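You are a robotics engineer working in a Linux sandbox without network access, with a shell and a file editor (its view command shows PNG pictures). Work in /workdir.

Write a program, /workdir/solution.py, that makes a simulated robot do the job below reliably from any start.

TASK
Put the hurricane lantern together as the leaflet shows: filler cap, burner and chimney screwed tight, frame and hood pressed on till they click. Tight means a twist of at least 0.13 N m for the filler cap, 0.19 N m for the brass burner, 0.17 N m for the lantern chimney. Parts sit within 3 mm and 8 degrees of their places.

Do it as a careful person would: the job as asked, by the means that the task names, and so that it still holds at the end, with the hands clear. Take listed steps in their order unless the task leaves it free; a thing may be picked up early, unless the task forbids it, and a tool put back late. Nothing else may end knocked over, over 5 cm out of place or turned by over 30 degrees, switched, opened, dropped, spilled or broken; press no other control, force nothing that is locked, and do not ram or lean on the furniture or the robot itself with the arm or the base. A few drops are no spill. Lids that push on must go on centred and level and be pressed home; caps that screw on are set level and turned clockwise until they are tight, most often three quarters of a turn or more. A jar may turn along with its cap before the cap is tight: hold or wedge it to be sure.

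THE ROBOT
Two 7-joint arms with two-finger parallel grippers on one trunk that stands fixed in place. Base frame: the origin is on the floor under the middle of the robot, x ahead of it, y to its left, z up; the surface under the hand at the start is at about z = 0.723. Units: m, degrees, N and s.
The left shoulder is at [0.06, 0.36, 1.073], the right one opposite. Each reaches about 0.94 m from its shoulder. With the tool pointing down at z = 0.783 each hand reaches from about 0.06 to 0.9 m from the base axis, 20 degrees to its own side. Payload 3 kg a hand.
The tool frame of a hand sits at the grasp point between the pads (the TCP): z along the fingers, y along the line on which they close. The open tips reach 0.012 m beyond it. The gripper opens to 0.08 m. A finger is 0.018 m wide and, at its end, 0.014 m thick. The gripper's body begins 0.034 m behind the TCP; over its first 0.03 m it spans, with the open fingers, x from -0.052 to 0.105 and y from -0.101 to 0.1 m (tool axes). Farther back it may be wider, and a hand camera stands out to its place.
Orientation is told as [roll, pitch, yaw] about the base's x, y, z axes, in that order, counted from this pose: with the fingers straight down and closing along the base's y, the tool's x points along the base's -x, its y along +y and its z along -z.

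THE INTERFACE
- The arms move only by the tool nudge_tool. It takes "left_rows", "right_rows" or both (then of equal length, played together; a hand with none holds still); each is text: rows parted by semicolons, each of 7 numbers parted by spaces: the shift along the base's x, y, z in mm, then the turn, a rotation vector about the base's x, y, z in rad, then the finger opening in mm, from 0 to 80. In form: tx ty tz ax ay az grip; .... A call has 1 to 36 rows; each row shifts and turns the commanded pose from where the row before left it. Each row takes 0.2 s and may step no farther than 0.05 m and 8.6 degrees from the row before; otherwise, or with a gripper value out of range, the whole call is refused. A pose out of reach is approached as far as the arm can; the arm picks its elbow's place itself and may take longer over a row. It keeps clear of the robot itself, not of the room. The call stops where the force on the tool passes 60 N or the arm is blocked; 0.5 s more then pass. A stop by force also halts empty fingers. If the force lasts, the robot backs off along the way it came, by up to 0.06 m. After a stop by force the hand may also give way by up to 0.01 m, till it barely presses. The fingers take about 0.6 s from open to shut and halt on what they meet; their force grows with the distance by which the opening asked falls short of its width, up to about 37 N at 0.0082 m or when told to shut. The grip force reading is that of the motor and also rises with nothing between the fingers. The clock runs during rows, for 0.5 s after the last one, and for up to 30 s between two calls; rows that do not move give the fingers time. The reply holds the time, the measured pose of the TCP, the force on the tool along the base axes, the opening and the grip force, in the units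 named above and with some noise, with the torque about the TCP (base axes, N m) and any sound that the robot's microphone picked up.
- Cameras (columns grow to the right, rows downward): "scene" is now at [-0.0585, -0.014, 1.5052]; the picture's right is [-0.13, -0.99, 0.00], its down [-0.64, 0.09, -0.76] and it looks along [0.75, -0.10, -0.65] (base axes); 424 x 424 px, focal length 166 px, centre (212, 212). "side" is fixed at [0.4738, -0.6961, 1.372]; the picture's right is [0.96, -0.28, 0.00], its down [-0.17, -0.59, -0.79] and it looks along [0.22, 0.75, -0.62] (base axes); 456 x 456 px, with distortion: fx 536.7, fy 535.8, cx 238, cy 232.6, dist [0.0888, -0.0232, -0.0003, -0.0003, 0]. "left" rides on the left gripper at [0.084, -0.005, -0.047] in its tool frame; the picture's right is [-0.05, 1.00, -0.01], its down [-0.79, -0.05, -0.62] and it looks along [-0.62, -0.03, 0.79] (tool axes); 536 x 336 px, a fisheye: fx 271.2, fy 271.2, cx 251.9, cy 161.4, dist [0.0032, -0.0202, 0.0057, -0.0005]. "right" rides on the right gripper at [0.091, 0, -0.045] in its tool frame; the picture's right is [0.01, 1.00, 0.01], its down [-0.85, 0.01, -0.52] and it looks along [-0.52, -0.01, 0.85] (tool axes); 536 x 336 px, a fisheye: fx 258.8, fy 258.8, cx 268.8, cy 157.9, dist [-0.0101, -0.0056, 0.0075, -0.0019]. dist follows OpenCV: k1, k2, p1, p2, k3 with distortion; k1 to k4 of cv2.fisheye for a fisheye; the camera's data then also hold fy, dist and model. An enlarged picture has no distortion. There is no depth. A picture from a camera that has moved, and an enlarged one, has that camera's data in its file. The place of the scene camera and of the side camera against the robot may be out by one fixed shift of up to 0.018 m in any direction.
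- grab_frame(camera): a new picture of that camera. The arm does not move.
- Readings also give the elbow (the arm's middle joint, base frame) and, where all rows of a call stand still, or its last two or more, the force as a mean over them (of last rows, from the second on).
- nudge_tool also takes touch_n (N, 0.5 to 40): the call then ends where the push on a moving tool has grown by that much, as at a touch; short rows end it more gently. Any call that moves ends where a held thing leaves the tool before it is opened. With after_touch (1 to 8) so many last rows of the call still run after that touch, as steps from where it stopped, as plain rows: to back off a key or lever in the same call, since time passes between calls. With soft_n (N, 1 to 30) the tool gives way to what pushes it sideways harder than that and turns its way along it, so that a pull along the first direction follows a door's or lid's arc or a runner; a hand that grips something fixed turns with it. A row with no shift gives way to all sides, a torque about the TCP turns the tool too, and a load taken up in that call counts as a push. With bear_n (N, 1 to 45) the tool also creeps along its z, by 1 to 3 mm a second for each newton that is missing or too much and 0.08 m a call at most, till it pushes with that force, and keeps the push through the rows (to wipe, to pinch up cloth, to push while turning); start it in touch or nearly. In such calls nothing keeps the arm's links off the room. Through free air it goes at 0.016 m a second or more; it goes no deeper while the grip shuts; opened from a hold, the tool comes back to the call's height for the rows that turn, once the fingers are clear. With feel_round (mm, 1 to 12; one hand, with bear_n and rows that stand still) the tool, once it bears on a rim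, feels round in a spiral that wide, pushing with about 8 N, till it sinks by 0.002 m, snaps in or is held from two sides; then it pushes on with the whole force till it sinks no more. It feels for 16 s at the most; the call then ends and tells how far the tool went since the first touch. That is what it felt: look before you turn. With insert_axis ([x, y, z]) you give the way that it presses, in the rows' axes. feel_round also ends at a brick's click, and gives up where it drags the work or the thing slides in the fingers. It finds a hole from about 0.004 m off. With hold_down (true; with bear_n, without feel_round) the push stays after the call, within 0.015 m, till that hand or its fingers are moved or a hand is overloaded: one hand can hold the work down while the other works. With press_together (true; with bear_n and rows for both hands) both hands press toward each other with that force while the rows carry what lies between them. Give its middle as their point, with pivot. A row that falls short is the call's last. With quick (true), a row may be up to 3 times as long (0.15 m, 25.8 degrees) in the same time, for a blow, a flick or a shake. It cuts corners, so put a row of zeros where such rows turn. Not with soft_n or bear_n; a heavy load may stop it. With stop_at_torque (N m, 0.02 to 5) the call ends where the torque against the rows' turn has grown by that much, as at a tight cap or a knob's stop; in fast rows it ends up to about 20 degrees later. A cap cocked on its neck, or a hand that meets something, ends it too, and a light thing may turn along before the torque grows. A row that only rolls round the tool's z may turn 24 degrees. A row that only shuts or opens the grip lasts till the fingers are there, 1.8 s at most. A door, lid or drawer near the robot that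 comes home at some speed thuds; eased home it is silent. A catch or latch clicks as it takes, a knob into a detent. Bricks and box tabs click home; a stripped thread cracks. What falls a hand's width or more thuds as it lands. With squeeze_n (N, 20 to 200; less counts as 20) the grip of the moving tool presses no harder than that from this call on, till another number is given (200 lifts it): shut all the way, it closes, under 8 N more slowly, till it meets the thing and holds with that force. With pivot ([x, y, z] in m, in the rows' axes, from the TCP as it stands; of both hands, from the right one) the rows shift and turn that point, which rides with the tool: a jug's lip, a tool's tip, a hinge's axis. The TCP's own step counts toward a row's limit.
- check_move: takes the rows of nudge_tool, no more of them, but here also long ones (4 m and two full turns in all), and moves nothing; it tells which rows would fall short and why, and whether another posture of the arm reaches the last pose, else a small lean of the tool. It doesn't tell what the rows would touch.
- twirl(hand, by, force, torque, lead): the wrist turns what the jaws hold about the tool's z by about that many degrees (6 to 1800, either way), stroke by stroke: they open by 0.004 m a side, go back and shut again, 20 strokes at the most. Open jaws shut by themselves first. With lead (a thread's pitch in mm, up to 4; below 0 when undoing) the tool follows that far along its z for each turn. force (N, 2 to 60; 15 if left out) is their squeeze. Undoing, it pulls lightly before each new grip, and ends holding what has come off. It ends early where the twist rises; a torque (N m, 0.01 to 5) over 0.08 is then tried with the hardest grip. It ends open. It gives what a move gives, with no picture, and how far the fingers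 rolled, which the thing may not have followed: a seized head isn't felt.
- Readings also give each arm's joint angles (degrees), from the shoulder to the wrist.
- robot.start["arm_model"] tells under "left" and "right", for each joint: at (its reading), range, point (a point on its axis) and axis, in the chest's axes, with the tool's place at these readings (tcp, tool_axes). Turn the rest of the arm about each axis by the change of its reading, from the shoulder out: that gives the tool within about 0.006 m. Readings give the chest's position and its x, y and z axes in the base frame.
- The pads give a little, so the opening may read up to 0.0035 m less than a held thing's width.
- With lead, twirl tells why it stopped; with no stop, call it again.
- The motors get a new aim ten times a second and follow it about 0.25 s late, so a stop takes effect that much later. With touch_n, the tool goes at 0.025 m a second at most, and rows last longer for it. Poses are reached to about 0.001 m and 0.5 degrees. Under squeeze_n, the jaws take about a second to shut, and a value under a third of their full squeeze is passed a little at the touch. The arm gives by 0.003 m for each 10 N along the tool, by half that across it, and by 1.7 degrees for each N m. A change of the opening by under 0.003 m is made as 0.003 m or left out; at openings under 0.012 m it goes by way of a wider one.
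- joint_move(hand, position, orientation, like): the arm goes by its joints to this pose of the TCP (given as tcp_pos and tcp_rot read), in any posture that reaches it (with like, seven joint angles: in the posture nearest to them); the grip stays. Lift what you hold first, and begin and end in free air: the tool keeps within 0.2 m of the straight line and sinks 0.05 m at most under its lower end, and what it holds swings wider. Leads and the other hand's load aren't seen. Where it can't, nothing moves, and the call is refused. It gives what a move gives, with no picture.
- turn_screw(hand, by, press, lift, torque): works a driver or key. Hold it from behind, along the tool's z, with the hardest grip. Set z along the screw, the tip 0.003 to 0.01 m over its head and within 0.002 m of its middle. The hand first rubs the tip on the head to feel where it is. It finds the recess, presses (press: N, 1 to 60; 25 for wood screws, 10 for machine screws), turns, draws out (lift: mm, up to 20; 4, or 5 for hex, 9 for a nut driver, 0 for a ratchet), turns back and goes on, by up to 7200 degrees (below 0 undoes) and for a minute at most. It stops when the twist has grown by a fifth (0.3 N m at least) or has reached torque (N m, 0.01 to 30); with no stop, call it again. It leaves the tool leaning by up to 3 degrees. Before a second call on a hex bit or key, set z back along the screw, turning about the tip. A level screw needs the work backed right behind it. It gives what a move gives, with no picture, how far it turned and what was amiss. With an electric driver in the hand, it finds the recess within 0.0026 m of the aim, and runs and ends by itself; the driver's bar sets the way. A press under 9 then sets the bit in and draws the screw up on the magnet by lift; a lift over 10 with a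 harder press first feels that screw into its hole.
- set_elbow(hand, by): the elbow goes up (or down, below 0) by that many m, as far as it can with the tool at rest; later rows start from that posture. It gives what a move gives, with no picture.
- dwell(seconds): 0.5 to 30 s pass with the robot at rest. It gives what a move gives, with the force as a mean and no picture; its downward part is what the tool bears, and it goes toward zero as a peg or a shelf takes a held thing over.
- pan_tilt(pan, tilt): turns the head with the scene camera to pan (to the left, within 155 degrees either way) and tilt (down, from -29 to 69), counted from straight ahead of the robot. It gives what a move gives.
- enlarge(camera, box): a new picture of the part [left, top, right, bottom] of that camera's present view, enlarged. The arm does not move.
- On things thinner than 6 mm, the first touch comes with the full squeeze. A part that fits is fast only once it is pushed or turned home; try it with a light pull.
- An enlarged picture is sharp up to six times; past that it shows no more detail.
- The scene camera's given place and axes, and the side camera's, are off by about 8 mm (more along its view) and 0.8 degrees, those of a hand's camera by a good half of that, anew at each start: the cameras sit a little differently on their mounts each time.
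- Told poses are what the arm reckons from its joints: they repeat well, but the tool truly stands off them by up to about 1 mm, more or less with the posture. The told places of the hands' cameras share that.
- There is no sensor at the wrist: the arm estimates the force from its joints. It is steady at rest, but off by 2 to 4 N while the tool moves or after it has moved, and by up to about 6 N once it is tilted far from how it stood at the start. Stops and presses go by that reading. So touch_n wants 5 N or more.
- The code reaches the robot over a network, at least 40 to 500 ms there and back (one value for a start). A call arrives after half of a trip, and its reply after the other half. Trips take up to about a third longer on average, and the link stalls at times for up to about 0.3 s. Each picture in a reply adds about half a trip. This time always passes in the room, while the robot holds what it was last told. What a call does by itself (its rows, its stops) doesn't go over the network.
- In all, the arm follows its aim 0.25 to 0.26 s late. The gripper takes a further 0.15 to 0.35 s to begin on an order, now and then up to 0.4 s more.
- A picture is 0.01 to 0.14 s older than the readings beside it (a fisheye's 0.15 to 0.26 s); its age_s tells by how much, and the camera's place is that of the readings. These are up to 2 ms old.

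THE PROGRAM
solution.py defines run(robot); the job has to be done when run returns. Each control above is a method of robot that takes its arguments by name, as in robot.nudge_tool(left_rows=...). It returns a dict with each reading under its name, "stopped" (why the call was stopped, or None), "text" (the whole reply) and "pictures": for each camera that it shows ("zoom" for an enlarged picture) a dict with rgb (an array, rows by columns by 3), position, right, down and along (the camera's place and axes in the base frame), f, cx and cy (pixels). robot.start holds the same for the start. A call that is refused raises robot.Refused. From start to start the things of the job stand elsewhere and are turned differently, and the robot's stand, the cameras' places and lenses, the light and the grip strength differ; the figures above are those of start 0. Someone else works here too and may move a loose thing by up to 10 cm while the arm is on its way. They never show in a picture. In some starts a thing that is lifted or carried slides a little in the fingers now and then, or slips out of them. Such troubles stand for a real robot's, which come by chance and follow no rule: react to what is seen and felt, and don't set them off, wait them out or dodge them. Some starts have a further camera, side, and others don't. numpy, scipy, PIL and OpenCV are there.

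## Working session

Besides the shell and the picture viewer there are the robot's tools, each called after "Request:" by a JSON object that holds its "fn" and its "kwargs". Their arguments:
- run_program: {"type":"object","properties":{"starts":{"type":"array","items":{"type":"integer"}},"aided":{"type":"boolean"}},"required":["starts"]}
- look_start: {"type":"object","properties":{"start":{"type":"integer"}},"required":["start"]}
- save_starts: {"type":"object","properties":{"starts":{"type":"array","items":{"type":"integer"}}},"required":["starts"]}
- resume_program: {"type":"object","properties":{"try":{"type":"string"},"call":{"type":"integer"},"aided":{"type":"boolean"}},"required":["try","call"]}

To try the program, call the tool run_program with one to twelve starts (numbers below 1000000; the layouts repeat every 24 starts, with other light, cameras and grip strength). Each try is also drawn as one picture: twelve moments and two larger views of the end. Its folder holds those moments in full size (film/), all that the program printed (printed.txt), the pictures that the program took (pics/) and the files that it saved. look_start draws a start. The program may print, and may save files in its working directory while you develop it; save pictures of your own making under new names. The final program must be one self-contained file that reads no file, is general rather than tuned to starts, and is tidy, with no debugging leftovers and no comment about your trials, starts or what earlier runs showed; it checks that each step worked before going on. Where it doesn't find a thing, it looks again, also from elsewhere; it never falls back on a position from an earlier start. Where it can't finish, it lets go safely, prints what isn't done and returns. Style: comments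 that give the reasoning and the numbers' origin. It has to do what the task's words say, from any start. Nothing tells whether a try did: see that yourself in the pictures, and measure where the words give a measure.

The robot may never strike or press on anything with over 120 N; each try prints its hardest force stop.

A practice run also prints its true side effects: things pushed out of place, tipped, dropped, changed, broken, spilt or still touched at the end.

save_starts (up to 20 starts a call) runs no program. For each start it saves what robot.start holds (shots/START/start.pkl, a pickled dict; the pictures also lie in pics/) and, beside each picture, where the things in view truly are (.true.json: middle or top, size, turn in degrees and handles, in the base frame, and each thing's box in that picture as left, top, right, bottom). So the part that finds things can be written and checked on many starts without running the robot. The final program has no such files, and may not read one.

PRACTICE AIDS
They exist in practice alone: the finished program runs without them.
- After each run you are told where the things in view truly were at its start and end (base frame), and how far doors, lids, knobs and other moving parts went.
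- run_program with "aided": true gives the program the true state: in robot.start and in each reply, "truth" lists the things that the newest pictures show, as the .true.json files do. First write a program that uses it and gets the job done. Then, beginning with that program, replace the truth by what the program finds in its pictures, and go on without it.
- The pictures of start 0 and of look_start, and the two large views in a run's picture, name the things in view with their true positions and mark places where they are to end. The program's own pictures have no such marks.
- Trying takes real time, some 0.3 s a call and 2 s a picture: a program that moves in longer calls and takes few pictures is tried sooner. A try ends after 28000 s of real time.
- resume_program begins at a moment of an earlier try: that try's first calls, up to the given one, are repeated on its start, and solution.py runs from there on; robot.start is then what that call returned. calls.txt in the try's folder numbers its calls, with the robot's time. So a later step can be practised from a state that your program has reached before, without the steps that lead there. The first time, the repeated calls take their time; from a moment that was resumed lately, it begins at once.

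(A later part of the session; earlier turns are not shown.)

```bash
cd /workdir; cat src/d_vision.py src/e_arms.py
```

```text
# --------------------------------------------------------------------------------------
# Pictures, and the fit of a shape to the edges in them.
# --------------------------------------------------------------------------------------

DIRECTIONS = 8  # the coarse search sorts edges into so many directions
# A fit's steps: how far (mm) an edge of the picture may lie from the shape's and still pull at it.
NARROW = (2.0, 1.2, 0.7, 0.4, 0.25)
WIDE = (4.0, 3.0, *NARROW)
FIXED = 1e-4  # the spread of something that a fit is not to change
COLOURS = ("blue", "brass", "plain")


def ramp(value, low, high):
    return np.clip((value - low) / (high - low), 0, 1)


def chroma(rgb):
    """How much bluer than red, and than green, whatever the brightness."""
    level = np.log(rgb.astype(np.float32) + 15)
    return level[..., 2:] - level[..., :2]


def edge_strength(across, whole, grain):
    """From 0 to 1, for a slope that stands out of the grain and lies mostly across a line."""
    clear = across ** 2 / (across ** 2 + (2.5 * grain) ** 2)
    bold = 0.6 + 0.4 * across / (across + 0.05)
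    return clear * bold * np.square(np.square(np.square(across / (whole + 1e-6))))


class Mount:
    """A camera's own errors: the shift (mm) and turn (mrad) against its told place, and its tint."""

    def __init__(self):
        self.error = np.zeros(6)
        self.tint = np.zeros(2)

    def correct(self, told):
        return told @ Pose(self.error[:3], rot(self.error[3:] / 1000))


class View:
    """An enlarged picture, which is a plain pinhole view. The blockers stand in its way."""

    def __init__(self, picture, mount, blockers=()):
        self.rgb, self.mount, self.blockers = picture["rgb"], mount, blockers
        self.told = camera_pose(picture)
        self.f = picture["f"]
        self.centre = np.array([picture["cx"], picture["cy"]]) - 0.5
        # In the logarithm an edge is as strong in the hand's shadow as in the light.
        level = cv2.GaussianBlur(np.log(self.rgb.astype(np.float32) + 25), (0, 0), 1.0)
        self.slope_x = cv2.Sobel(level, -1, 1, 0, scale=1 / 8)
        self.slope_y = cv2.Sobel(level, -1, 0, 1, scale=1 / 8)
        self.grain = max(0.002, float(np.median(np.sqrt((self.slope_x ** 2 + self.slope_y ** 2).sum(2)))))
        self.clue_maps = {}

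    @property
    def camera(self):
        return self.mount.correct(self.told)

    def project(self, points):
        q = self.camera.local(points)
        return self.centre + self.f * q[..., :2] / np.maximum(q[..., 2:], 1.0)

    def zoom(self, point):
        """Pixels to a mm at this point."""
        return self.f / max(self.camera.local(point)[2], 30.0)

    def shows(self, points):
        """Which points are inside the picture and not behind a blocker."""
        uv = self.project(points)
        seen = ((uv > 3) & (uv < np.array(self.rgb.shape[1::-1]) - 4)).all(-1)
        eye = self.camera.p
        for blocker in self.blockers if seen.any() else ():
            seen[seen] = ~blocker.hides(points[seen], eye)
        return seen

    def past(self, *blockers):
        """The same view, with more things in its way."""
        view = copy.copy(self)
        view.blockers = [*self.blockers, *blockers]
        return view

    def erase(self, thing):
        """Wipes out the edges of a thing that has been found, so that they are not taken for another's."""
        mask = np.zeros(self.rgb.shape[:2], np.uint8)
        for body in thing.shape.bodies:
            outline = cv2.convexHull(np.int32(self.project(thing.pose(body.surface(4.0)))))
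            cv2.fillConvexPoly(mask, outline, 1)
        mask = cv2.dilate(mask, np.ones((7, 7))) > 0
        self.slope_x[mask] = self.slope_y[mask] = 0
        for maps in self.clue_maps.values():
            maps[:, mask[::2, ::2]] = maps[:, mask[::2, ::2]] > 0

    def edges_across(self, uv, normals, reach):
        """Offsets (px) and strengths of the edges that cross each normal squarely."""
        steps = np.arange(-reach - 1, reach + 2, dtype=np.float32)
        at = (uv[:, None] + steps[:, None] * normals[:, None]).astype(np.float32)
        sx = cv2.remap(self.slope_x, at, None, cv2.INTER_LINEAR)
        sy = cv2.remap(self.slope_y, at, None, cv2.INTER_LINEAR)
        nx, ny = normals.astype(np.float32).T[:, :, None, None]
        across = np.sqrt(((sx * nx + sy * ny) ** 2).sum(2))
        whole = np.sqrt((sx ** 2 + sy ** 2).sum(2))[:, 1:-1]
        low, mid, high = across[:, :-2], across[:, 1:-1], across[:, 2:]
        peak = (mid >= low) & (mid > high)
        offsets = steps[1:-1] + peak * 0.5 * (high - low) / np.maximum(2 * mid - low - high, 1e-9)
        return offsets, peak * edge_strength(mid, whole, self.grain)

    def colours(self, rgb):
        """How well pixels agree with each of COLOURS. Against the table, the enamel's blue
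        stands 0.25 to 0.6 over its green and the brass's 0.2 to 0.9 under it, unless it glares."""
        over_red, over_green = np.moveaxis(chroma(rgb) - self.mount.tint, -1, 0)
        blue = ramp(over_green, 0.1, 0.25) * ramp(over_red, 0.2, 0.45)
        brass = np.maximum(ramp(-over_green, 0.12, 0.35), ramp(rgb[..., :2].min(-1).astype(float), 215, 245))
        return [blue, brass, ramp(np.hypot(over_red, over_green), 0.5, 0.25)]

    def clues(self, slack):
        """Half-size maps of each edge direction and each colour within slack (px) of a pixel.
        They hold 0 where the picture tells nothing, else 1 to 255."""
        size = 2 * max(1, round(slack / 2)) + 1
        if size not in self.clue_maps:
            rgb, sx, sy = (cv2.resize(layer, None, fx=0.5, fy=0.5, interpolation=cv2.INTER_AREA)
                           for layer in (self.rgb, self.slope_x, self.slope_y))
            xx, xy, yy = (sx * sx).sum(2), (sx * sy).sum(2), (sy * sy).sum(2)
            disc = cv2.getStructuringElement(cv2.MORPH_ELLIPSE, (size, size))
            layers = []
            for turn in np.pi * np.arange(DIRECTIONS, dtype=np.float32) / DIRECTIONS:
                across = np.sqrt(abs(xx * np.sin(turn) ** 2 - xy * np.sin(2 * turn) + yy * np.cos(turn) ** 2))
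                near = cv2.dilate(edge_strength(across, np.sqrt(xx + yy), self.grain), disc)
                layers.append(near - 0.7 * cv2.blur(near, (7 * size, 7 * size)))  # in clutter anything matches
            layers += [cv2.dilate(layer, disc) for layer in self.colours(rgb)]
            v, u = 8 * np.indices(xx[::4, ::4].shape) + 3.5
            rays = np.dstack([u - self.centre[0], v - self.centre[1], np.full(u.shape, self.f)])
            told = cv2.resize(np.uint8(self.shows(self.camera(300 * unit(rays)))), xx.shape[::-1])
            told[[0, -1]] = told[:, [0, -1]] = 0
            self.clue_maps[size] = ((1 + 254 * np.clip(layers, 0, 1)) * told).astype(np.uint8)
        return self.clue_maps[size]

    def tally(self, spots, offsets, layers, slack):
        """With a pattern of clues set on each spot: how many are borne out, and how many in view."""
        maps = self.clues(slack * self.zoom(spots.mean(0)))
        camera = self.camera
        q, t = camera.local(spots).astype(np.float32), (offsets @ camera.R).astype(np.float32)
        factor = np.float32(self.f / 2) / np.maximum(q[:, 2:] + t[:, 2], 1)
        u, v = (np.clip((q[:, k, None] + t[:, k]) * factor + np.float32(self.centre[k] / 2 + 0.25),
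                        0, maps.shape[2 - k] - 1).astype(np.int32) for k in (0, 1))
        found = maps.take((np.int32(layers) * maps.shape[1] + v) * maps.shape[2] + u)
        return np.array([found.sum(1) / 255, np.count_nonzero(found, 1)])

    def tally_edges(self, shape, spots, R, slack):
        pose = Pose(spots.mean(0), R)
        points, tangents = shape.edges(pose.local(self.camera.p), shape.extent / 7)
        du, dv = (self.project(pose(points + tangents)) - self.project(pose(points))).T
        return self.tally(spots, points @ R.T, np.rint(np.arctan2(dv, du) / np.pi * DIRECTIONS) % DIRECTIONS, slack)


def camera_pose(picture):
    axes = np.c_[picture["right"], picture["down"], picture["along"]]
    return Pose(1000 * np.asarray(picture["position"]), rot(rotvec(axes)))


class Match:
    """The edge points of a shape in one view, with the picture's edges near each."""

    def __init__(self, view, shape, pose, scale, reach):
        self.view = view
        points, tangents = shape.edges(pose.local(view.camera.p) / scale, max(0.7, shape.extent / 35))
        world = pose(scale * points)
        uv = view.project(world)
        run = view.project(world + tangents @ pose.R.T) - uv
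        self.zoom = view.zoom(pose(scale * shape.middle))
        keep = view.shows(world) & (np.linalg.norm(run, axis=1) > 0.2 * self.zoom)
        self.points, self.uv = points[keep], uv[keep]
        self.normals = unit(run[keep, ::-1] * [1, -1])
        if keep.any():
            self.offsets, self.strengths = view.edges_across(self.uv, self.normals, int(reach * self.zoom) + 3)

    def misses(self, pose, scale, blur):
        """For each point: how far off its likely edge it is (px), and how sure that edge is."""
        now = ((self.view.project(pose(scale * self.points)) - self.uv) * self.normals).sum(1)
        miss = now[:, None] - self.offsets
        weight = self.strengths * np.exp(-0.5 * (miss / max(blur * self.zoom, 0.8)) ** 2)
        total = weight.sum(1) + 1e-9
        return (weight * miss).sum(1) / total, total / (total + 0.15), weight.max(1)


class Fit:
    """A shape's pose, with the share of its edges that the pictures bear out."""

    def __init__(self, pose, scale, support):
        self.pose, self.scale, self.support = pose, scale, support


def fit(shape, views, guess, blurs=NARROW, shift=10.0, tilt=10.0,
        scale_spread=FIXED ** 2, mount=None, anchors=()):
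    """Pulls the shape's edges onto those of the pictures, ever more choosily (blurs, in mm).
    shift, tilt and scale_spread tell how far the first guess may be off. With a mount, that
    camera's seat is solved for too, helped by anchors: (view, shape, known pose)."""
    pose, scale = guess, 1.0
    # The mount's spreads are the stated ones for a hand camera: 4 to 5 mm and 0.45 degrees.
    spread = np.r_[np.ones(3) * shift, np.radians([tilt, tilt, FIXED if shape.is_round else 20.0]),
                   scale_spread, np.array([3, 3, 5, 8, 8, 8]) * (1.0 if mount else FIXED)]
    for blur in blurs:
        matches = [Match(view, shape, pose, scale, 2.5 * blur) for view in views]
        matches = [match for match in matches if len(match.points)]
        if not matches:
            return Fit(pose, scale, 0.0)
        fixed = [(Match(*anchor, 1.0, 2.5 * blur), anchor[2], 1.0) for anchor in anchors]
        for _ in range(5):
            middle = pose(scale * shape.middle)
            drift = np.r_[middle - guess(shape.middle), rotvec(guess.R.T @ pose.R),
                          scale - 1, mount.error if mount else np.zeros(6)]
            normal, right = np.diag(spread ** -2.0), -drift / spread ** 2
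            for match, place, size in [(match, pose, scale) for match in matches] + fixed:
                view, camera = match.view, match.view.camera
                miss, weight, _ = match.misses(place, size, blur)
                arm = match.points - shape.middle
                q = camera.local(place(size * match.points))
                by_q = view.f / q[:, 2:] * np.c_[match.normals, -(match.normals * q[:, :2]).sum(1) / q[:, 2]]
                by_world = by_q @ camera.R.T * (place is pose)
                by_own = by_world @ pose.R
                by_mount = np.c_[-by_q, np.cross(by_q, q) / 1000] * (view.mount is mount)
                slopes = np.c_[by_world, scale * np.cross(arm, by_own), (arm * by_own).sum(1), by_mount]
                # Neighbouring points err together, so each counts as good to 2 blurs + 0.5 mm only.
                weight = weight / ((2 * blur + 0.5) * match.zoom) ** 2
                normal += slopes.T @ (slopes * weight[:, None])
                right -= slopes.T @ (weight * miss)
            step = 1.5 * np.linalg.solve(normal, right)  # soft matches understate the miss
            scale += step[6]
            R = pose.R @ rot(step[3:6])
            pose = Pose(middle + step[:3] - R @ (scale * shape.middle), R)
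            if mount:
                mount.error = mount.error + step[7:]
    support = np.concatenate([match.misses(pose, scale, max(blur, 0.4))[2] for match in matches]).mean()
    return Fit(pose, scale, float(support))


def likeliest(shape, views, guesses, blur=1.5):
    """The guess whose edges lie nearest to those of the pictures."""
    def support(pose):
        matches = [Match(view, shape, pose, 1.0, 2 * blur) for view in views]
        return sum(match.misses(pose, 1.0, blur)[2].mean() for match in matches if len(match.points))
    return max(guesses, key=support)


def orientations(shape, tilts):
    """All ways round at these tilts, with steps of about 12 mm at the shape's ends."""
    turns = []
    for tilt in tilts:
        sweep = shape.extent * (abs(np.sin(np.radians(tilt))) if shape.is_round else 1)
        count = int(np.clip(2 * np.pi * sweep / 12, 8, 30)) if sweep > 1 else 1
        turns += [about(Z, 360 * k / count) @ about(X, tilt) for k in range(count)]
    return turns


def grid(xs, ys, zs):
    return np.stack(np.meshgrid(xs, ys, zs, indexing="ij"), -1).reshape(-1, 3).astype(float)


def search(shape, views, floor, turns, slack=2.5, count=6):
    """Rests the shape on every point of the floor, in every turn, and returns the likeliest poses.
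    Its outline is worked out once for each patch of 90 mm, and only where its colour shows."""
    layer = DIRECTIONS + COLOURS.index(shape.colour)
    patches = np.unique(floor[:, :2] // 90 @ [1, 1000], return_inverse=True)[1]
    found = []
    for patch in range(patches.max() + 1):
        ground = floor[patches == patch]
        probes = ground[::23, None] + shape.swatch
        seeing = [view for view in views if view.shows(probes).mean() > 0.1]
        if sum(view.tally(ground, shape.swatch, layer, slack)[0].max() for view in seeing) < 3:
            continue
        for R in turns:
            spots = ground + shape.rest(R)
            hits, tried = sum(view.tally(spots, shape.swatch @ R.T, layer, slack) for view in seeing)
            colour = hits / (tried + 1)
            spots, colour = spots[colour > 0.55], colour[colour > 0.55]
            if len(spots):
                hits, tried = sum(view.tally_edges(shape, spots, R, slack) for view in seeing)
                score = colour * hits / (tried + 30)  # a few edge points prove little
                found.append((score.max(), Pose(spots[score.argmax()], R)))
    best = []
    for _, pose in sorted(found, key=lambda entry: -entry[0]):
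        rivals = sum(np.linalg.norm(other(shape.middle) - pose(shape.middle)) < shape.extent for other in best)
        if rivals < min(3, len(turns)) and len(best) < count:
            best.append(pose)
    return best
# --------------------------------------------------------------------------------------
# The arms: their reach, their bulk, their moves and their cameras.
# --------------------------------------------------------------------------------------

class Trouble(Exception):
    """A step did not go as planned."""


class Box:
    def __init__(self, pose, low, high):
        self.pose, self.low, self.high = pose, np.minimum(low, high), np.maximum(low, high)

    def hides(self, points, eye, margin=1.5):
        p = self.pose.local(points)
        ray = self.pose.local(eye) - p + 1e-9
        a, b = (self.low - margin - p) / ray, (self.high + margin - p) / ray
        return np.maximum(np.minimum(a, b).max(-1), 0) < np.minimum(np.maximum(a, b).min(-1), 1)


# Corners in tool axes, from the data sheet and from pictures that one hand took of the other.
# A finger's y counts from its pad's face.
FINGER = [((-9, 0, -8), (9, 14.5, 12)), ((-10, 5, -17), (10, 21, -8)), ((-10.5, 7, -36), (10.5, 26, -17))]
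PALM = [((-21, -102, -105), (21, 102, -34)), ((-53, -18, -90), (0, 18, -45)),
        ((-46, -46, -270), (46, 46, -100)), ((-75, 0, -155), (0, 75, -105))]
CAMERA = [((72, -22, -92), (116, 22, -47)), ((20, -8, -105), (80, 8, -65))]
FULL_STRETCH = 717.0  # shoulder to wrist; the links add up to 719


def finger_corners(opening):
    return [[(x, side * (y + opening / 2), z) for x, y, z in corners] for corners in FINGER for side in (1, -1)]


def hand_points(opening):
    """Points all over the hand, closer on the fingers."""
    points = []
    for boxes, spacing in ((finger_corners(opening), 4), (PALM + CAMERA, 12)):
        for low, high in boxes:
            block = grid(*(np.linspace(a, b, 2 + int(abs(b - a) / spacing)) for a, b in zip(low, high)))
            points.append(block[((block == low) | (block == high)).any(1)])
    return np.vstack(points)


def finger_outline(opening):
    """The straight edges of the fingers that their own hand's camera sees, measured in its pictures."""
    lines = opening / 2 * Y + np.array([
        [(8.8, 9.7, -4.9), (8.8, 9.6, 10.35)], [(8.8, 1.5, 10.35), (8.8, 14.5, 10.35)],
        [(8.8, 8.7, -4.9), (-8.8, 8.7, -5.1)], [(-8.8, 1.5, -5.1), (-8.8, 8.7, -5.1)],
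        [(8.8, 1.5, -4.9), (8.8, 8.7, -4.9)], [(-8.8, 7.8, -5.1), (-10, 16.9, -21)],
        [(8.8, 14.5, 10.35), (8.8, 14.7, -4.9)], [(8.8, 15.8, -4.9), (10.4, 26.75, -24)]])
    return Shape([Lines(lines), Lines(lines * [1, -1, 1])])


class Link:
    """The line to the robot, with its newest readings and the clicks heard so far."""

    def __init__(self, robot):
        self.robot, self.readings, self.clicks = robot, robot.start, 0

    def call(self, name, **arguments):
        try:
            reply = getattr(self.robot, name)(**arguments)
        except self.robot.Refused as refusal:
            raise Trouble(f"{name} was refused: {refusal}")
        if "left_tcp_pos" in reply:
            self.readings = reply
        self.clicks += bool(re.search("heard:.*(snap|click)", reply["text"]))
        return reply


class Arm:
    def __init__(self, link, name):
        self.link, self.name = link, name
        self.side = 1 if name == "left" else -1
        self.opening = 80.0
        start = link.robot.start
        chest = Pose(1000 * np.array(start["chest position"]), np.array(start["chest axes"]).T)
        model = start["arm_model"][name]
        self.zero = np.radians(model["at"])
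        self.low, self.high = np.radians(model["range"]).T
        self.pivots = chest(1000 * np.array(model["point"]))
        self.axes = unit(np.array(model["axis"])) @ chest.R.T
        self.zero_tool = chest @ Pose(1000 * np.array(model["tcp"]), np.array(model["tool_axes"]).T)
        self.shoulder = self.pivots[0]
        picture = start["pictures"][name]
        self.lens = picture["f"], np.array([picture["cx"], picture["cy"]]), picture["rgb"].shape[1::-1]
        self.camera_seat = self.pose.inverse() @ camera_pose(picture)
        self.mount = Mount()
        self.aim = self.pose  # rows count from this commanded pose; the tool hunts round it by 0.5 mm

    # ---- readings

    def read(self, what):
        return np.array(self.link.readings[f"{self.name}_{what}"], float)

    @property
    def pose(self):
        turn = Rotation.from_euler("xyz", self.read("tcp_rot"), degrees=True).as_matrix()
        return Pose(1000 * self.read("tcp_pos"), turn @ DOWN)

    @property
    def width(self):
        return 1000 * float(self.read("gripper_width"))

    @property
    def force(self):
        return self.read("wrist_force")

    def bearing(self, point):
        return heading(point - self.shoulder)

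    def distance(self, points):
        return np.linalg.norm((points - self.shoulder)[..., :2], axis=-1)

    # ---- reach

    def chain(self, joints):
        """Tool pose and joint axes for many postures at once."""
        R, p = np.eye(3)[None].repeat(len(joints), 0), np.zeros((len(joints), 3))
        axes, pivots = [], []
        for axis, pivot, turn in zip(self.axes, self.pivots, (joints - self.zero).T):
            axes.append(R @ axis)
            pivots.append(R @ pivot + p)
            R = R @ rot(turn[:, None] * axis)
            p = pivots[-1] - R @ pivot
        return R @ self.zero_tool.p + p, R @ self.zero_tool.R, np.stack(axes, 1), np.stack(pivots, 1)

    def solve(self, poses):
        """Postures for tool poses, and the slack of each: how many mm the arm could still stretch,
        less if a joint is near its stop (1 mm a degree). Below 0 the pose is out of reach."""
        p, R = np.array([pose.p for pose in poses]), np.array([pose.R for pose in poses])
        usual = np.radians([0, 35, 0, 95, 0, 50, 0])  # elbow up, hand down over the table
        joints = usual[None].repeat(len(p), 0)
        joints[:, 0] = np.arctan2(*(p - self.shoulder)[:, 1::-1].T) * self.axes[0, 2]
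        _, now, axes, _ = self.chain(joints)
        own = now.transpose(0, 2, 1) @ R
        roll = np.arctan2(own[:, 1, 0] - own[:, 0, 1], own[:, 0, 0] + own[:, 1, 1])
        middle = (self.low[6] + self.high[6]) / 2
        roll *= np.sign((axes[:, 6] * now[:, :, 2]).sum(1))
        joints[:, 6] = middle + np.radians(wrap(np.degrees(roll - middle)))
        for _ in range(25):
            at, now, axes, pivots = self.chain(joints)
            miss = np.c_[(p - at) / 300, rotvec(R @ now.transpose(0, 2, 1))]
            slopes = np.concatenate([np.cross(axes, at[:, None] - pivots) / 300, axes], 2)
            normal = slopes.transpose(0, 2, 1) @ slopes + 0.002 * np.eye(6)
            step = (slopes @ np.linalg.solve(normal, miss[..., None]))[..., 0]
            joints = joints + step / np.maximum(1, np.abs(step).max(1, keepdims=True) / 0.4)
            joints[:, 3] = np.maximum(joints[:, 3], np.radians(30))  # the arm is straight at 27
        stretch = FULL_STRETCH - np.linalg.norm(pivots[:, 4] + p - at - self.shoulder, axis=1)
        stops = np.degrees(np.minimum(joints - self.low, self.high - joints).min(1)) - 4
        slack = np.minimum(stretch, stops)
        return joints, np.where(np.linalg.norm(miss, axis=1) < 0.01, slack, np.minimum(slack, -1))

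    def bulk(self, poses, joints, points):
        """Where the points that ride with the tool are at each pose, and the underside of the
        wrist, a ball of 65 mm."""
        riding = np.array([pose(points) for pose in poses], np.float32)
        ball = 65 * unit(grid(range(-2, 3), range(-2, 3), (-2, -1)))
        return np.concatenate([riding, self.chain(joints)[3][:, 4, None] + ball], 1, dtype=np.float32)

    # ---- moves

    def move(self, *poses, step=5.0, turn=8.0, jaws=None, **options):
        """Goes through the poses with at most step mm and turn degrees a row, comes to rest, and then
        sets the jaws. Tells whether one of the stops that were asked for ended the move."""
        rows, first = [], self.aim
        for pose in poses:
            distance, angle = self.aim.gap(pose)
            count = max(1, int(np.ceil(max(distance / step, angle / turn))))
            rows += [(*(pose.p - self.aim.p) / count, *rotvec(pose.R @ self.aim.R.T) / count, self.opening)] * count
            self.aim = pose
        rows += [(0, 0, 0, 0, 0, 0, self.opening)] * (2 if poses else 0)
        if jaws is not None:
            self.opening = min(jaws, 80.0)
            rows.append((0, 0, 0, 0, 0, 0, self.opening))
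        last, self.aim = self.aim, first
        for start in range(0, len(rows), 36):
            text = ";".join(" ".join(f"{value:.5f}" for value in row) for row in rows[start:start + 36])
            reply = self.link.call("nudge_tool", **{f"{self.name}_rows": text}, **options)
            stopped = reply["stopped"] or "out of reach" in reply["text"] and "it is out of reach"
            if stopped:
                self.aim = self.pose
                if "row's line" in reply["text"]:  # a touch leaves the commanded pose on its line
                    way = last.p - first.p
                    self.aim = first.toward(last, (self.pose.p - first.p) @ way / (way @ way))
                if "asked" in stopped and options.keys() & {"touch_n", "stop_at_torque"}:
                    return True
                raise Trouble(stopped)
        self.aim = last
        return False

    def shift(self, by, **options):
        return self.move(self.aim.moved(by), **options)

    def roll(self, angle, turn, **options):
        """About the fingers' axis; clockwise, seen from the wrist, for an angle above 0."""
        return self.move(self.aim @ Pose(R=about(Z, angle)), turn=turn, **options)

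    def ease(self, **options):
        """Takes all load off the tool."""
        self.move(self.pose, **options)

    def press(self, push, unloaded, rounds=4):
        """Bears down with this push (N) and with none sideways; unloaded is the force reading in free air.
        Far out, the arm gives by 0.55 mm a newton and, as it does, strays outward by 0.3 of that."""
        outward = unit((self.pose.p - self.shoulder) * [1, 1, 0])
        for _ in range(rounds):
            force = self.force - unloaded
            if abs(push - force[2]) < 4 and np.hypot(*force[:2]) < 4:
                break
            self.shift(0.55 * (force[2] - push) * (Z + 0.3 * outward) + 0.15 * force * [1, 1, 0])

    # ---- pictures

    def look(self, point, radius, at_fingers=False):
        """An enlarged picture of as much of the ball round a point as the camera has in view."""
        q = self.mount.correct(self.pose @ self.camera_seat).local(point)
        f, centre, size = self.lens
        half = np.clip(f * np.arcsin(min(1, radius / np.linalg.norm(q))), size[0] / 12, size[1] / 2)
        middle = centre + f * np.arctan2(np.hypot(q[0], q[1]), q[2]) * unit(q[:2])
        middle = np.clip(middle, half, np.array(size) - half)
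        box = [int(value) for value in (*(middle - half), *(middle + half))]
        picture = self.link.call("enlarge", camera=self.name, box=box)["pictures"]["zoom"]
        blockers = [] if at_fingers else finger_corners(self.width) + PALM[:1]
        return View(picture, self.mount, [Box(self.pose, *corners) for corners in blockers])
```

```bash
cd /workdir; cat src/f_bench.py
```

```text
# --------------------------------------------------------------------------------------
# The bench: what stands where, and how a hand gets about over it.
# --------------------------------------------------------------------------------------

TABLE_Z = 723.0  # as the task tells it, good to 10 mm; the tank's foot then tells it better
# Where the cameras go to look the table over (x, y, height over it), and where to if that was not enough.
SURVEYS = [[(560, 390, 397), (560, 180, 397), (560, -230, 397), (560, -30, 397)],
           [(610, 500, 380), (590, 290, 380), (560, 80, 380), (610, -340, 380), (590, -130, 380)]]
ANY_TURN = range(0, 360, 6)


class Relief:
    """The height of everything on the table, in cells of 2 mm: tight, and with room to spare."""
    XS, YS = np.arange(200, 1150, 2), np.arange(-800, 900, 2)

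    def __init__(self, board, things, clear=None):
        cells = grid(self.XS, self.YS, [0]).reshape(len(self.XS), -1, 3)
        along, across, _ = np.moveaxis(board.pose.local(cells), -1, 0)
        half = board.shape.cloud.max(0)
        behind, beside = along - half[0], abs(across) - half[1]
        ground = board.pose.p[2] - BOARD_THICKNESS * ((abs(along) > half[0]) | (beside > 0))
        tops = np.zeros(ground.shape, np.float32)
        for thing in things:
            np.maximum.at(tops, self.cell(thing.cloud), thing.cloud[:, 2])
        # What stands round the board is not charted. Whatever is beside it is taken for 65 mm
        # high, and behind it the leaflet for leaning back; but none of it stands where a part does.
        uncharted = np.maximum(65 * (beside > 20), np.clip(2.2 * (behind - 25), 0, 260))
        if clear is not None:
            uncharted *= np.linalg.norm((cells - clear.middle)[..., :2], axis=-1) > clear.shape.radius + 20
        disc = cv2.getStructuringElement(cv2.MORPH_ELLIPSE, (13, 13))
        self.tight = np.maximum(ground, cv2.dilate(tops, np.ones((3, 3))))
        self.roomy = np.maximum(ground + uncharted, cv2.dilate(tops, disc) + 6)

    def cell(self, points):
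        return tuple(np.clip((points[..., k] - axis[0] + 1) // 2, 0, len(axis) - 1).astype(np.int16)
                     for k, axis in enumerate((self.XS, self.YS)))

    def depths(self, points):
        """How deep points lie under the tight relief, and under the roomy one."""
        cell = self.cell(points)
        return self.tight[cell] - points[..., 2], self.roomy[cell] - points[..., 2]

    def costs(self, arm, poses, opening):
        """How bad each tool pose is: about 1 for being a little cramped, endless out of reach."""
        joints, slack = arm.solve(poses)
        costs = np.full(len(poses), np.inf)
        good = np.flatnonzero(slack > 4)
        if len(good):
            tight, roomy = self.depths(arm.bulk([poses[k] for k in good], joints[good], hand_points(opening)))
            costs[good] = (10 * np.clip(tight.max(1), 0, 30) + np.clip(roomy, 0, 8).sum(1) / 100
                           + 3 * ramp(slack[good], 25, 4) ** 2)
        return costs


class Bench:
    def __init__(self, robot):
        self.link = Link(robot)
        self.arms = [Arm(self.link, "left"), Arm(self.link, "right")]
        self.arm = None  # the one at work; the other is parked
        self.lantern = make_parts(1.0)[0]  # the tank, and all that has been put on it
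        self.loose = []  # the parts that are still to go on
        self.board = self.stands = None
        self.load = self.hold = None  # the part in the hand, and its pose in the tool's axes
        self.measured_by = None  # the arm that measured the lantern's pose last

    # ---- getting about

    def standing(self, but=None):
        things = [self.lantern, self.stands, *self.loose]
        return [thing for thing in things if thing and thing.pose and thing not in (but, self.load)]

    def relief(self, but=None):
        board = self.board or Thing(make_board(2.0)[0], Pose([650, 0, TABLE_Z + 15]))
        return Relief(board, self.standing(but), but)

    def travel(self, goal, arm=None):
        """Up as far as need be, across and down. The tool turns as it would if the joints went
        straight from one posture to the other, which keeps the wrist off its stops."""
        arm = arm or self.arm
        start = arm.pose
        first, last = arm.solve([start, goal])[0]
        count = 2 + int(max(start.gap(goal)[0] / 25, np.degrees(abs(last - first)[4:].max()) / 7))
        shares = np.linspace(0, 1, count)
        joints = first + shares[:, None] * (last - first)
        path = [Pose(start.toward(goal, share).p, R) for share, R in zip(shares, arm.chain(joints)[1])]
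        points = hand_points(max(arm.opening, arm.width))
        if self.load:
            points = np.vstack([points, self.hold(self.load.shape.cloud)])
        depths = self.relief().depths(arm.bulk(path, arm.solve(path)[0], points))[1].max(1)
        cruise = max([pose.p[2] + depth + 10 for pose, depth in zip(path, depths) if depth > -10], default=0)
        path = [pose.moved(max(0, cruise - pose.p[2]) * Z) for pose in path]
        arm.move(*path, goal, step=26 if self.load else 40)
        arm.aim = arm.aim.toward(arm.pose, 0.25)  # in free air, errors of this reckoning fade

    def park(self, arm):
        """Beside the table, out of the other arm's way."""
        pose = Pose([450, 420 * arm.side, TABLE_Z + 290], tool_axes(0))
        if arm.pose.gap(pose)[0] > 20:
            self.travel(pose, arm)

    def use(self, arm):
        for other in self.arms:
            if other is not arm:
                self.park(other)
        self.arm = arm

    def nearer_arm(self, point):
        return min(self.arms, key=lambda arm: arm.distance(point))

    # ---- close looks

    def look_from(self, thing, turn, distance=190):
        """A picture of a thing from one side (turn) of the arm's bearing: as steep and as near as
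        the arm's reach and the things in the way allow."""
        arm, middle, radius = self.arm, thing.middle, thing.shape.extent + 12
        poses, wishes = [], []
        for more, lean, aside in itertools.product((0, 40, 90, 150), (0, 10, 20, 30, 40), (0, -15, 15, 40)):
            R = tool_axes(arm.bearing(middle) + turn + aside * np.sign(turn), lean)
            ray = R @ about(Y, -28) @ Z  # midway between the picture's upper edge and the fingertips
            poses.append(Pose(middle - (max(distance, 2.5 * radius) + more) * ray - R @ arm.camera_seat.p, R))
            wishes.append(more / 50 + abs(lean - 5) / 15 + abs(aside) / 15)
        sights = np.linspace(middle, [pose(arm.camera_seat.p) for pose in poses], 60)
        blocked = (self.relief(thing).depths(sights)[0] > 0).any(0)
        costs = self.relief().costs(arm, poses, arm.opening) + wishes + 6 * blocked
        if not np.isfinite(costs.min()):
            raise Trouble("it is too far away to look at")
        self.travel(poses[costs.argmin()])
        return arm.look(middle, radius)

    def look_round(self, thing):
        self.arm.opening = 80
        return [self.look_from(thing, turn) for turn in (-25, 25)]

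    def locate(self, part):
        """Measures a loose part from two sides."""
        views = [view.past(*self.standing(part)) for view in self.look_round(part)]
        found = fit(part.shape, views, part.pose, blurs=WIDE)
        upright = found.pose.tilt < 3
        if upright:
            found = fit(part.shape, views, Pose(found.pose.p, swing(found.pose.axis, Z) @ found.pose.R), tilt=FIXED)
        if found.support < 0.6 * part.clarity:
            part.mistaken.append(part.pose)
            raise Trouble("it is not where it was seen")
        part.pose = found.pose
        if part.shape.is_round:  # with its x axis level, one of its grasps is level too
            part.pose.R = np.eye(3) if upright else about(Z, heading(found.pose.axis) + 90) @ about(X, found.pose.tilt)

    def measure_lantern(self, newest=None):
        """Measures the lantern from two sides, with the part that has just been put on it in view."""
        lantern = self.lantern
        added = [Thing(newest.shape, lantern.pose @ newest.seat)] if newest else []
        whole = Thing(lantern.shape.joined(newest.shape, newest.seat), lantern.pose) if newest else lantern
        views = self.look_round(whole)
        self.follow_lantern([view.past(*added) for view in views])
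        self.measured_by = self.arm
        return views

    def follow_lantern(self, views, turns=(), **options):
        found = self.fit_lantern(views, turns, **options)
        if found.support < 0.25:
            raise Trouble("the lantern is not where it was seen")
        self.lantern.pose = found.pose

    def fit_lantern(self, views, turns, **options):
        """If it may have turned by one of these angles: first its axis, then which way round it stands."""
        shape, guess = self.lantern.shape, self.lantern.pose
        if turns:
            axis = fit(shape.core(), views, guess, blurs=(6, 4, 2.5, 1.5), tilt=FIXED, **options).pose
            guess = likeliest(shape, views, [axis @ Pose(R=about(Z, turn)) for turn in turns], blur=2)
        return fit(shape, views, guess, blurs=WIDE, tilt=FIXED, **options)

    def calibrate(self, arm, first):
        """Finds how a hand's camera truly sits, from its own fingers and from the tank, far and near.
        The first hand also measures the tank's size, which is returned."""
        self.use(arm)
        views, fingers = [], []
        for turn, distance, arm.opening in ((0, 330, 10), (-35, 190, 40), (35, 190, 80)):
            views.append(self.look_from(self.lantern, turn, distance))
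            view = arm.look(arm.pose(-8 * Z), arm.width / 2 + 34, at_fingers=True)
            fingers.append((view, finger_outline(arm.width), arm.pose))
        steps = np.arange(-13, 14)
        shifts = grid(steps, steps, 1.3 * steps)
        hits, tried = sum(view.tally_edges(shape, pose.p - shifts @ view.told.R.T, pose.R, 0.6)
                          for view, shape, pose in fingers)
        arm.mount.error = np.r_[shifts[np.argmax(hits / (tried + 60))], 0, 0, 0]
        freedom = {"scale_spread": 0.03} if first else {"shift": 0.3}
        guess = self.fit_lantern(views, ANY_TURN, **freedom).pose if first else self.lantern.pose
        found = fit(self.lantern.shape, views, guess, blurs=(2, 1.2, 1.2, 0.7, 0.7, 0.4, 0.25, 0.25), tilt=FIXED,
                    mount=arm.mount, anchors=fingers, **freedom)
        if found.support < 0.4:
            raise Trouble("what looked like the tank is something else")
        self.lantern.pose, self.measured_by = found.pose, arm
        return found.scale

    # ---- looking the table over

    def scan(self, viewpoints):
        """Four enlarged pictures from each viewpoint, with the fingers leaned back out of the way."""
        views, R = [], tool_axes(0, -8)
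        for x, y, height in viewpoints:
            eye = np.array([x, y, TABLE_Z + height])
            self.use(self.nearer_arm(eye))
            self.arm.opening = 80
            self.travel(Pose(eye - R @ self.arm.camera_seat.p, R))
            views += [self.arm.look(spot, 140) for spot in grid((x + 70, x + 265), (y - 110, y + 110), [TABLE_Z])]
        for arm in self.arms:
            arm.mount.tint = np.median([chroma(view.rgb[::8, ::8]) for view in views if view.mount is arm.mount], (0, 1, 2))
        return views

    def floor(self, step, lift=0.0):
        """Points all over the table, short of the leaflet, whose drawings look like parts."""
        level = self.board.pose.p[2] if self.board else TABLE_Z + BOARD_THICKNESS
        points = grid(np.arange(495, 990, step), np.arange(-540, 720, step), [level - BOARD_THICKNESS / 2 + lift])
        if self.board:
            return points[self.board.pose.local(points)[:, 0] < self.board.shape.cloud[:, 0].max() + 30]
        return points

    def find_lantern(self, views):
        core = self.lantern.shape.core()
        poses = search(core, views, self.floor(4), [np.eye(3)], slack=4 if self.board else 7, count=1)
        if not poses:
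            raise Trouble("the tank is nowhere to be seen")
        self.lantern.pose = poses[0]

    def set_up(self, viewpoints):
        """Finds the tank, checks both cameras on it, and then finds the board and the parts."""
        views = self.scan(viewpoints)
        self.lantern = make_parts(1.0)[0]
        self.find_lantern(views)
        near, far = sorted(self.arms, key=lambda arm: arm.distance(self.lantern.middle))
        scale, pose = self.calibrate(near, first=True), self.lantern.pose
        self.lantern, *self.loose = make_parts(scale)
        self.lantern.pose = pose
        self.calibrate(far, first=False)
        for view in views:
            view.clue_maps.clear()

        rim, stands = make_board(scale)
        floor = pose.p + grid(np.arange(-130, 100, 5), np.arange(-200, 200, 5), [0])
        poses = search(rim, views, floor, [about(Z, turn) for turn in np.arange(-15, 16, 1.5)], slack=4, count=1)
        found = fit(rim, views, poses[0], blurs=(3, 2, 1), shift=(10, 10, FIXED), tilt=FIXED) if poses else None
        if not found or found.support < 0.3:
            raise Trouble("the felt board is nowhere to be seen")
        self.board, self.stands = Thing(rim, found.pose), Thing(stands, found.pose)
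        self.find_parts(views)

    def survey(self, viewpoints):
        """Looks the table over again, after something has been moved or dropped."""
        views = self.scan(viewpoints)
        self.find_lantern(views)
        self.follow_lantern(showing(views, self.lantern.middle), ANY_TURN)
        self.measured_by = None
        self.find_parts([view.past(self.lantern) for view in views])

    def find_parts(self, views):
        """The big, plainly seen parts come first, so that their knobs are not taken for small parts.
        A merit is about 0.9 for the true part and under 0.5 for a chance likeness."""
        for view in views:
            view.erase(self.lantern)
            view.erase(Thing(Shape(self.stands.shape.bodies[:3]), self.stands.pose))  # the empty ones
        for part in sorted(self.loose, key=lambda part: (part.name == "globe", -part.shape.extent)):
            pose, merit = None, 0.35
            for likelihood, guesses in self.guesses(part, views):
                for guess in guesses:
                    seeing = showing(views, guess(part.shape.middle))
                    found = fit(part.shape, seeing, guess, blurs=(3, 2, 1.2, 0.7, 0.5), shift=(10, 10, 2))
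                    doubts = sum(found.pose.gap(wrong)[0] < 10 for wrong in part.mistaken)
                    doubts += angle_between(found.pose.axis, guess.axis) / 20
                    worth = likelihood * found.support / part.clarity * 0.7 ** doubts
                    if worth > merit:
                        pose, merit = found.pose, worth
                if merit > 0.55:
                    break
            part.pose = pose
            for view in views if pose else ():
                view.erase(part)

    def guesses(self, part, views):
        """Poses to try, the likelier ones first. The frame mostly lies on its side and the plate on
        its stand. Else a part stands, unless it leans on something or has fallen."""
        if part.pose:
            yield 1.0, [part.pose]
        usual = ((75,), 0) if part.name == "frame" else ((0,), 14 * (part.name == "plate"))
        step = 4 if part.name == "frame" else 2.5
        for tilts, lift in dict.fromkeys([usual, ((0,), 0), ((20, 50, 80, 105, 180), 0)]):
            poses = search(part.shape, views, self.floor(step, lift), orientations(part.shape, tilts), step)
            yield 1.0 if len(tilts) == 1 else 0.85, poses


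def showing(views, point):
    return [view for view in views if view.shows(point[None])[0]]
```

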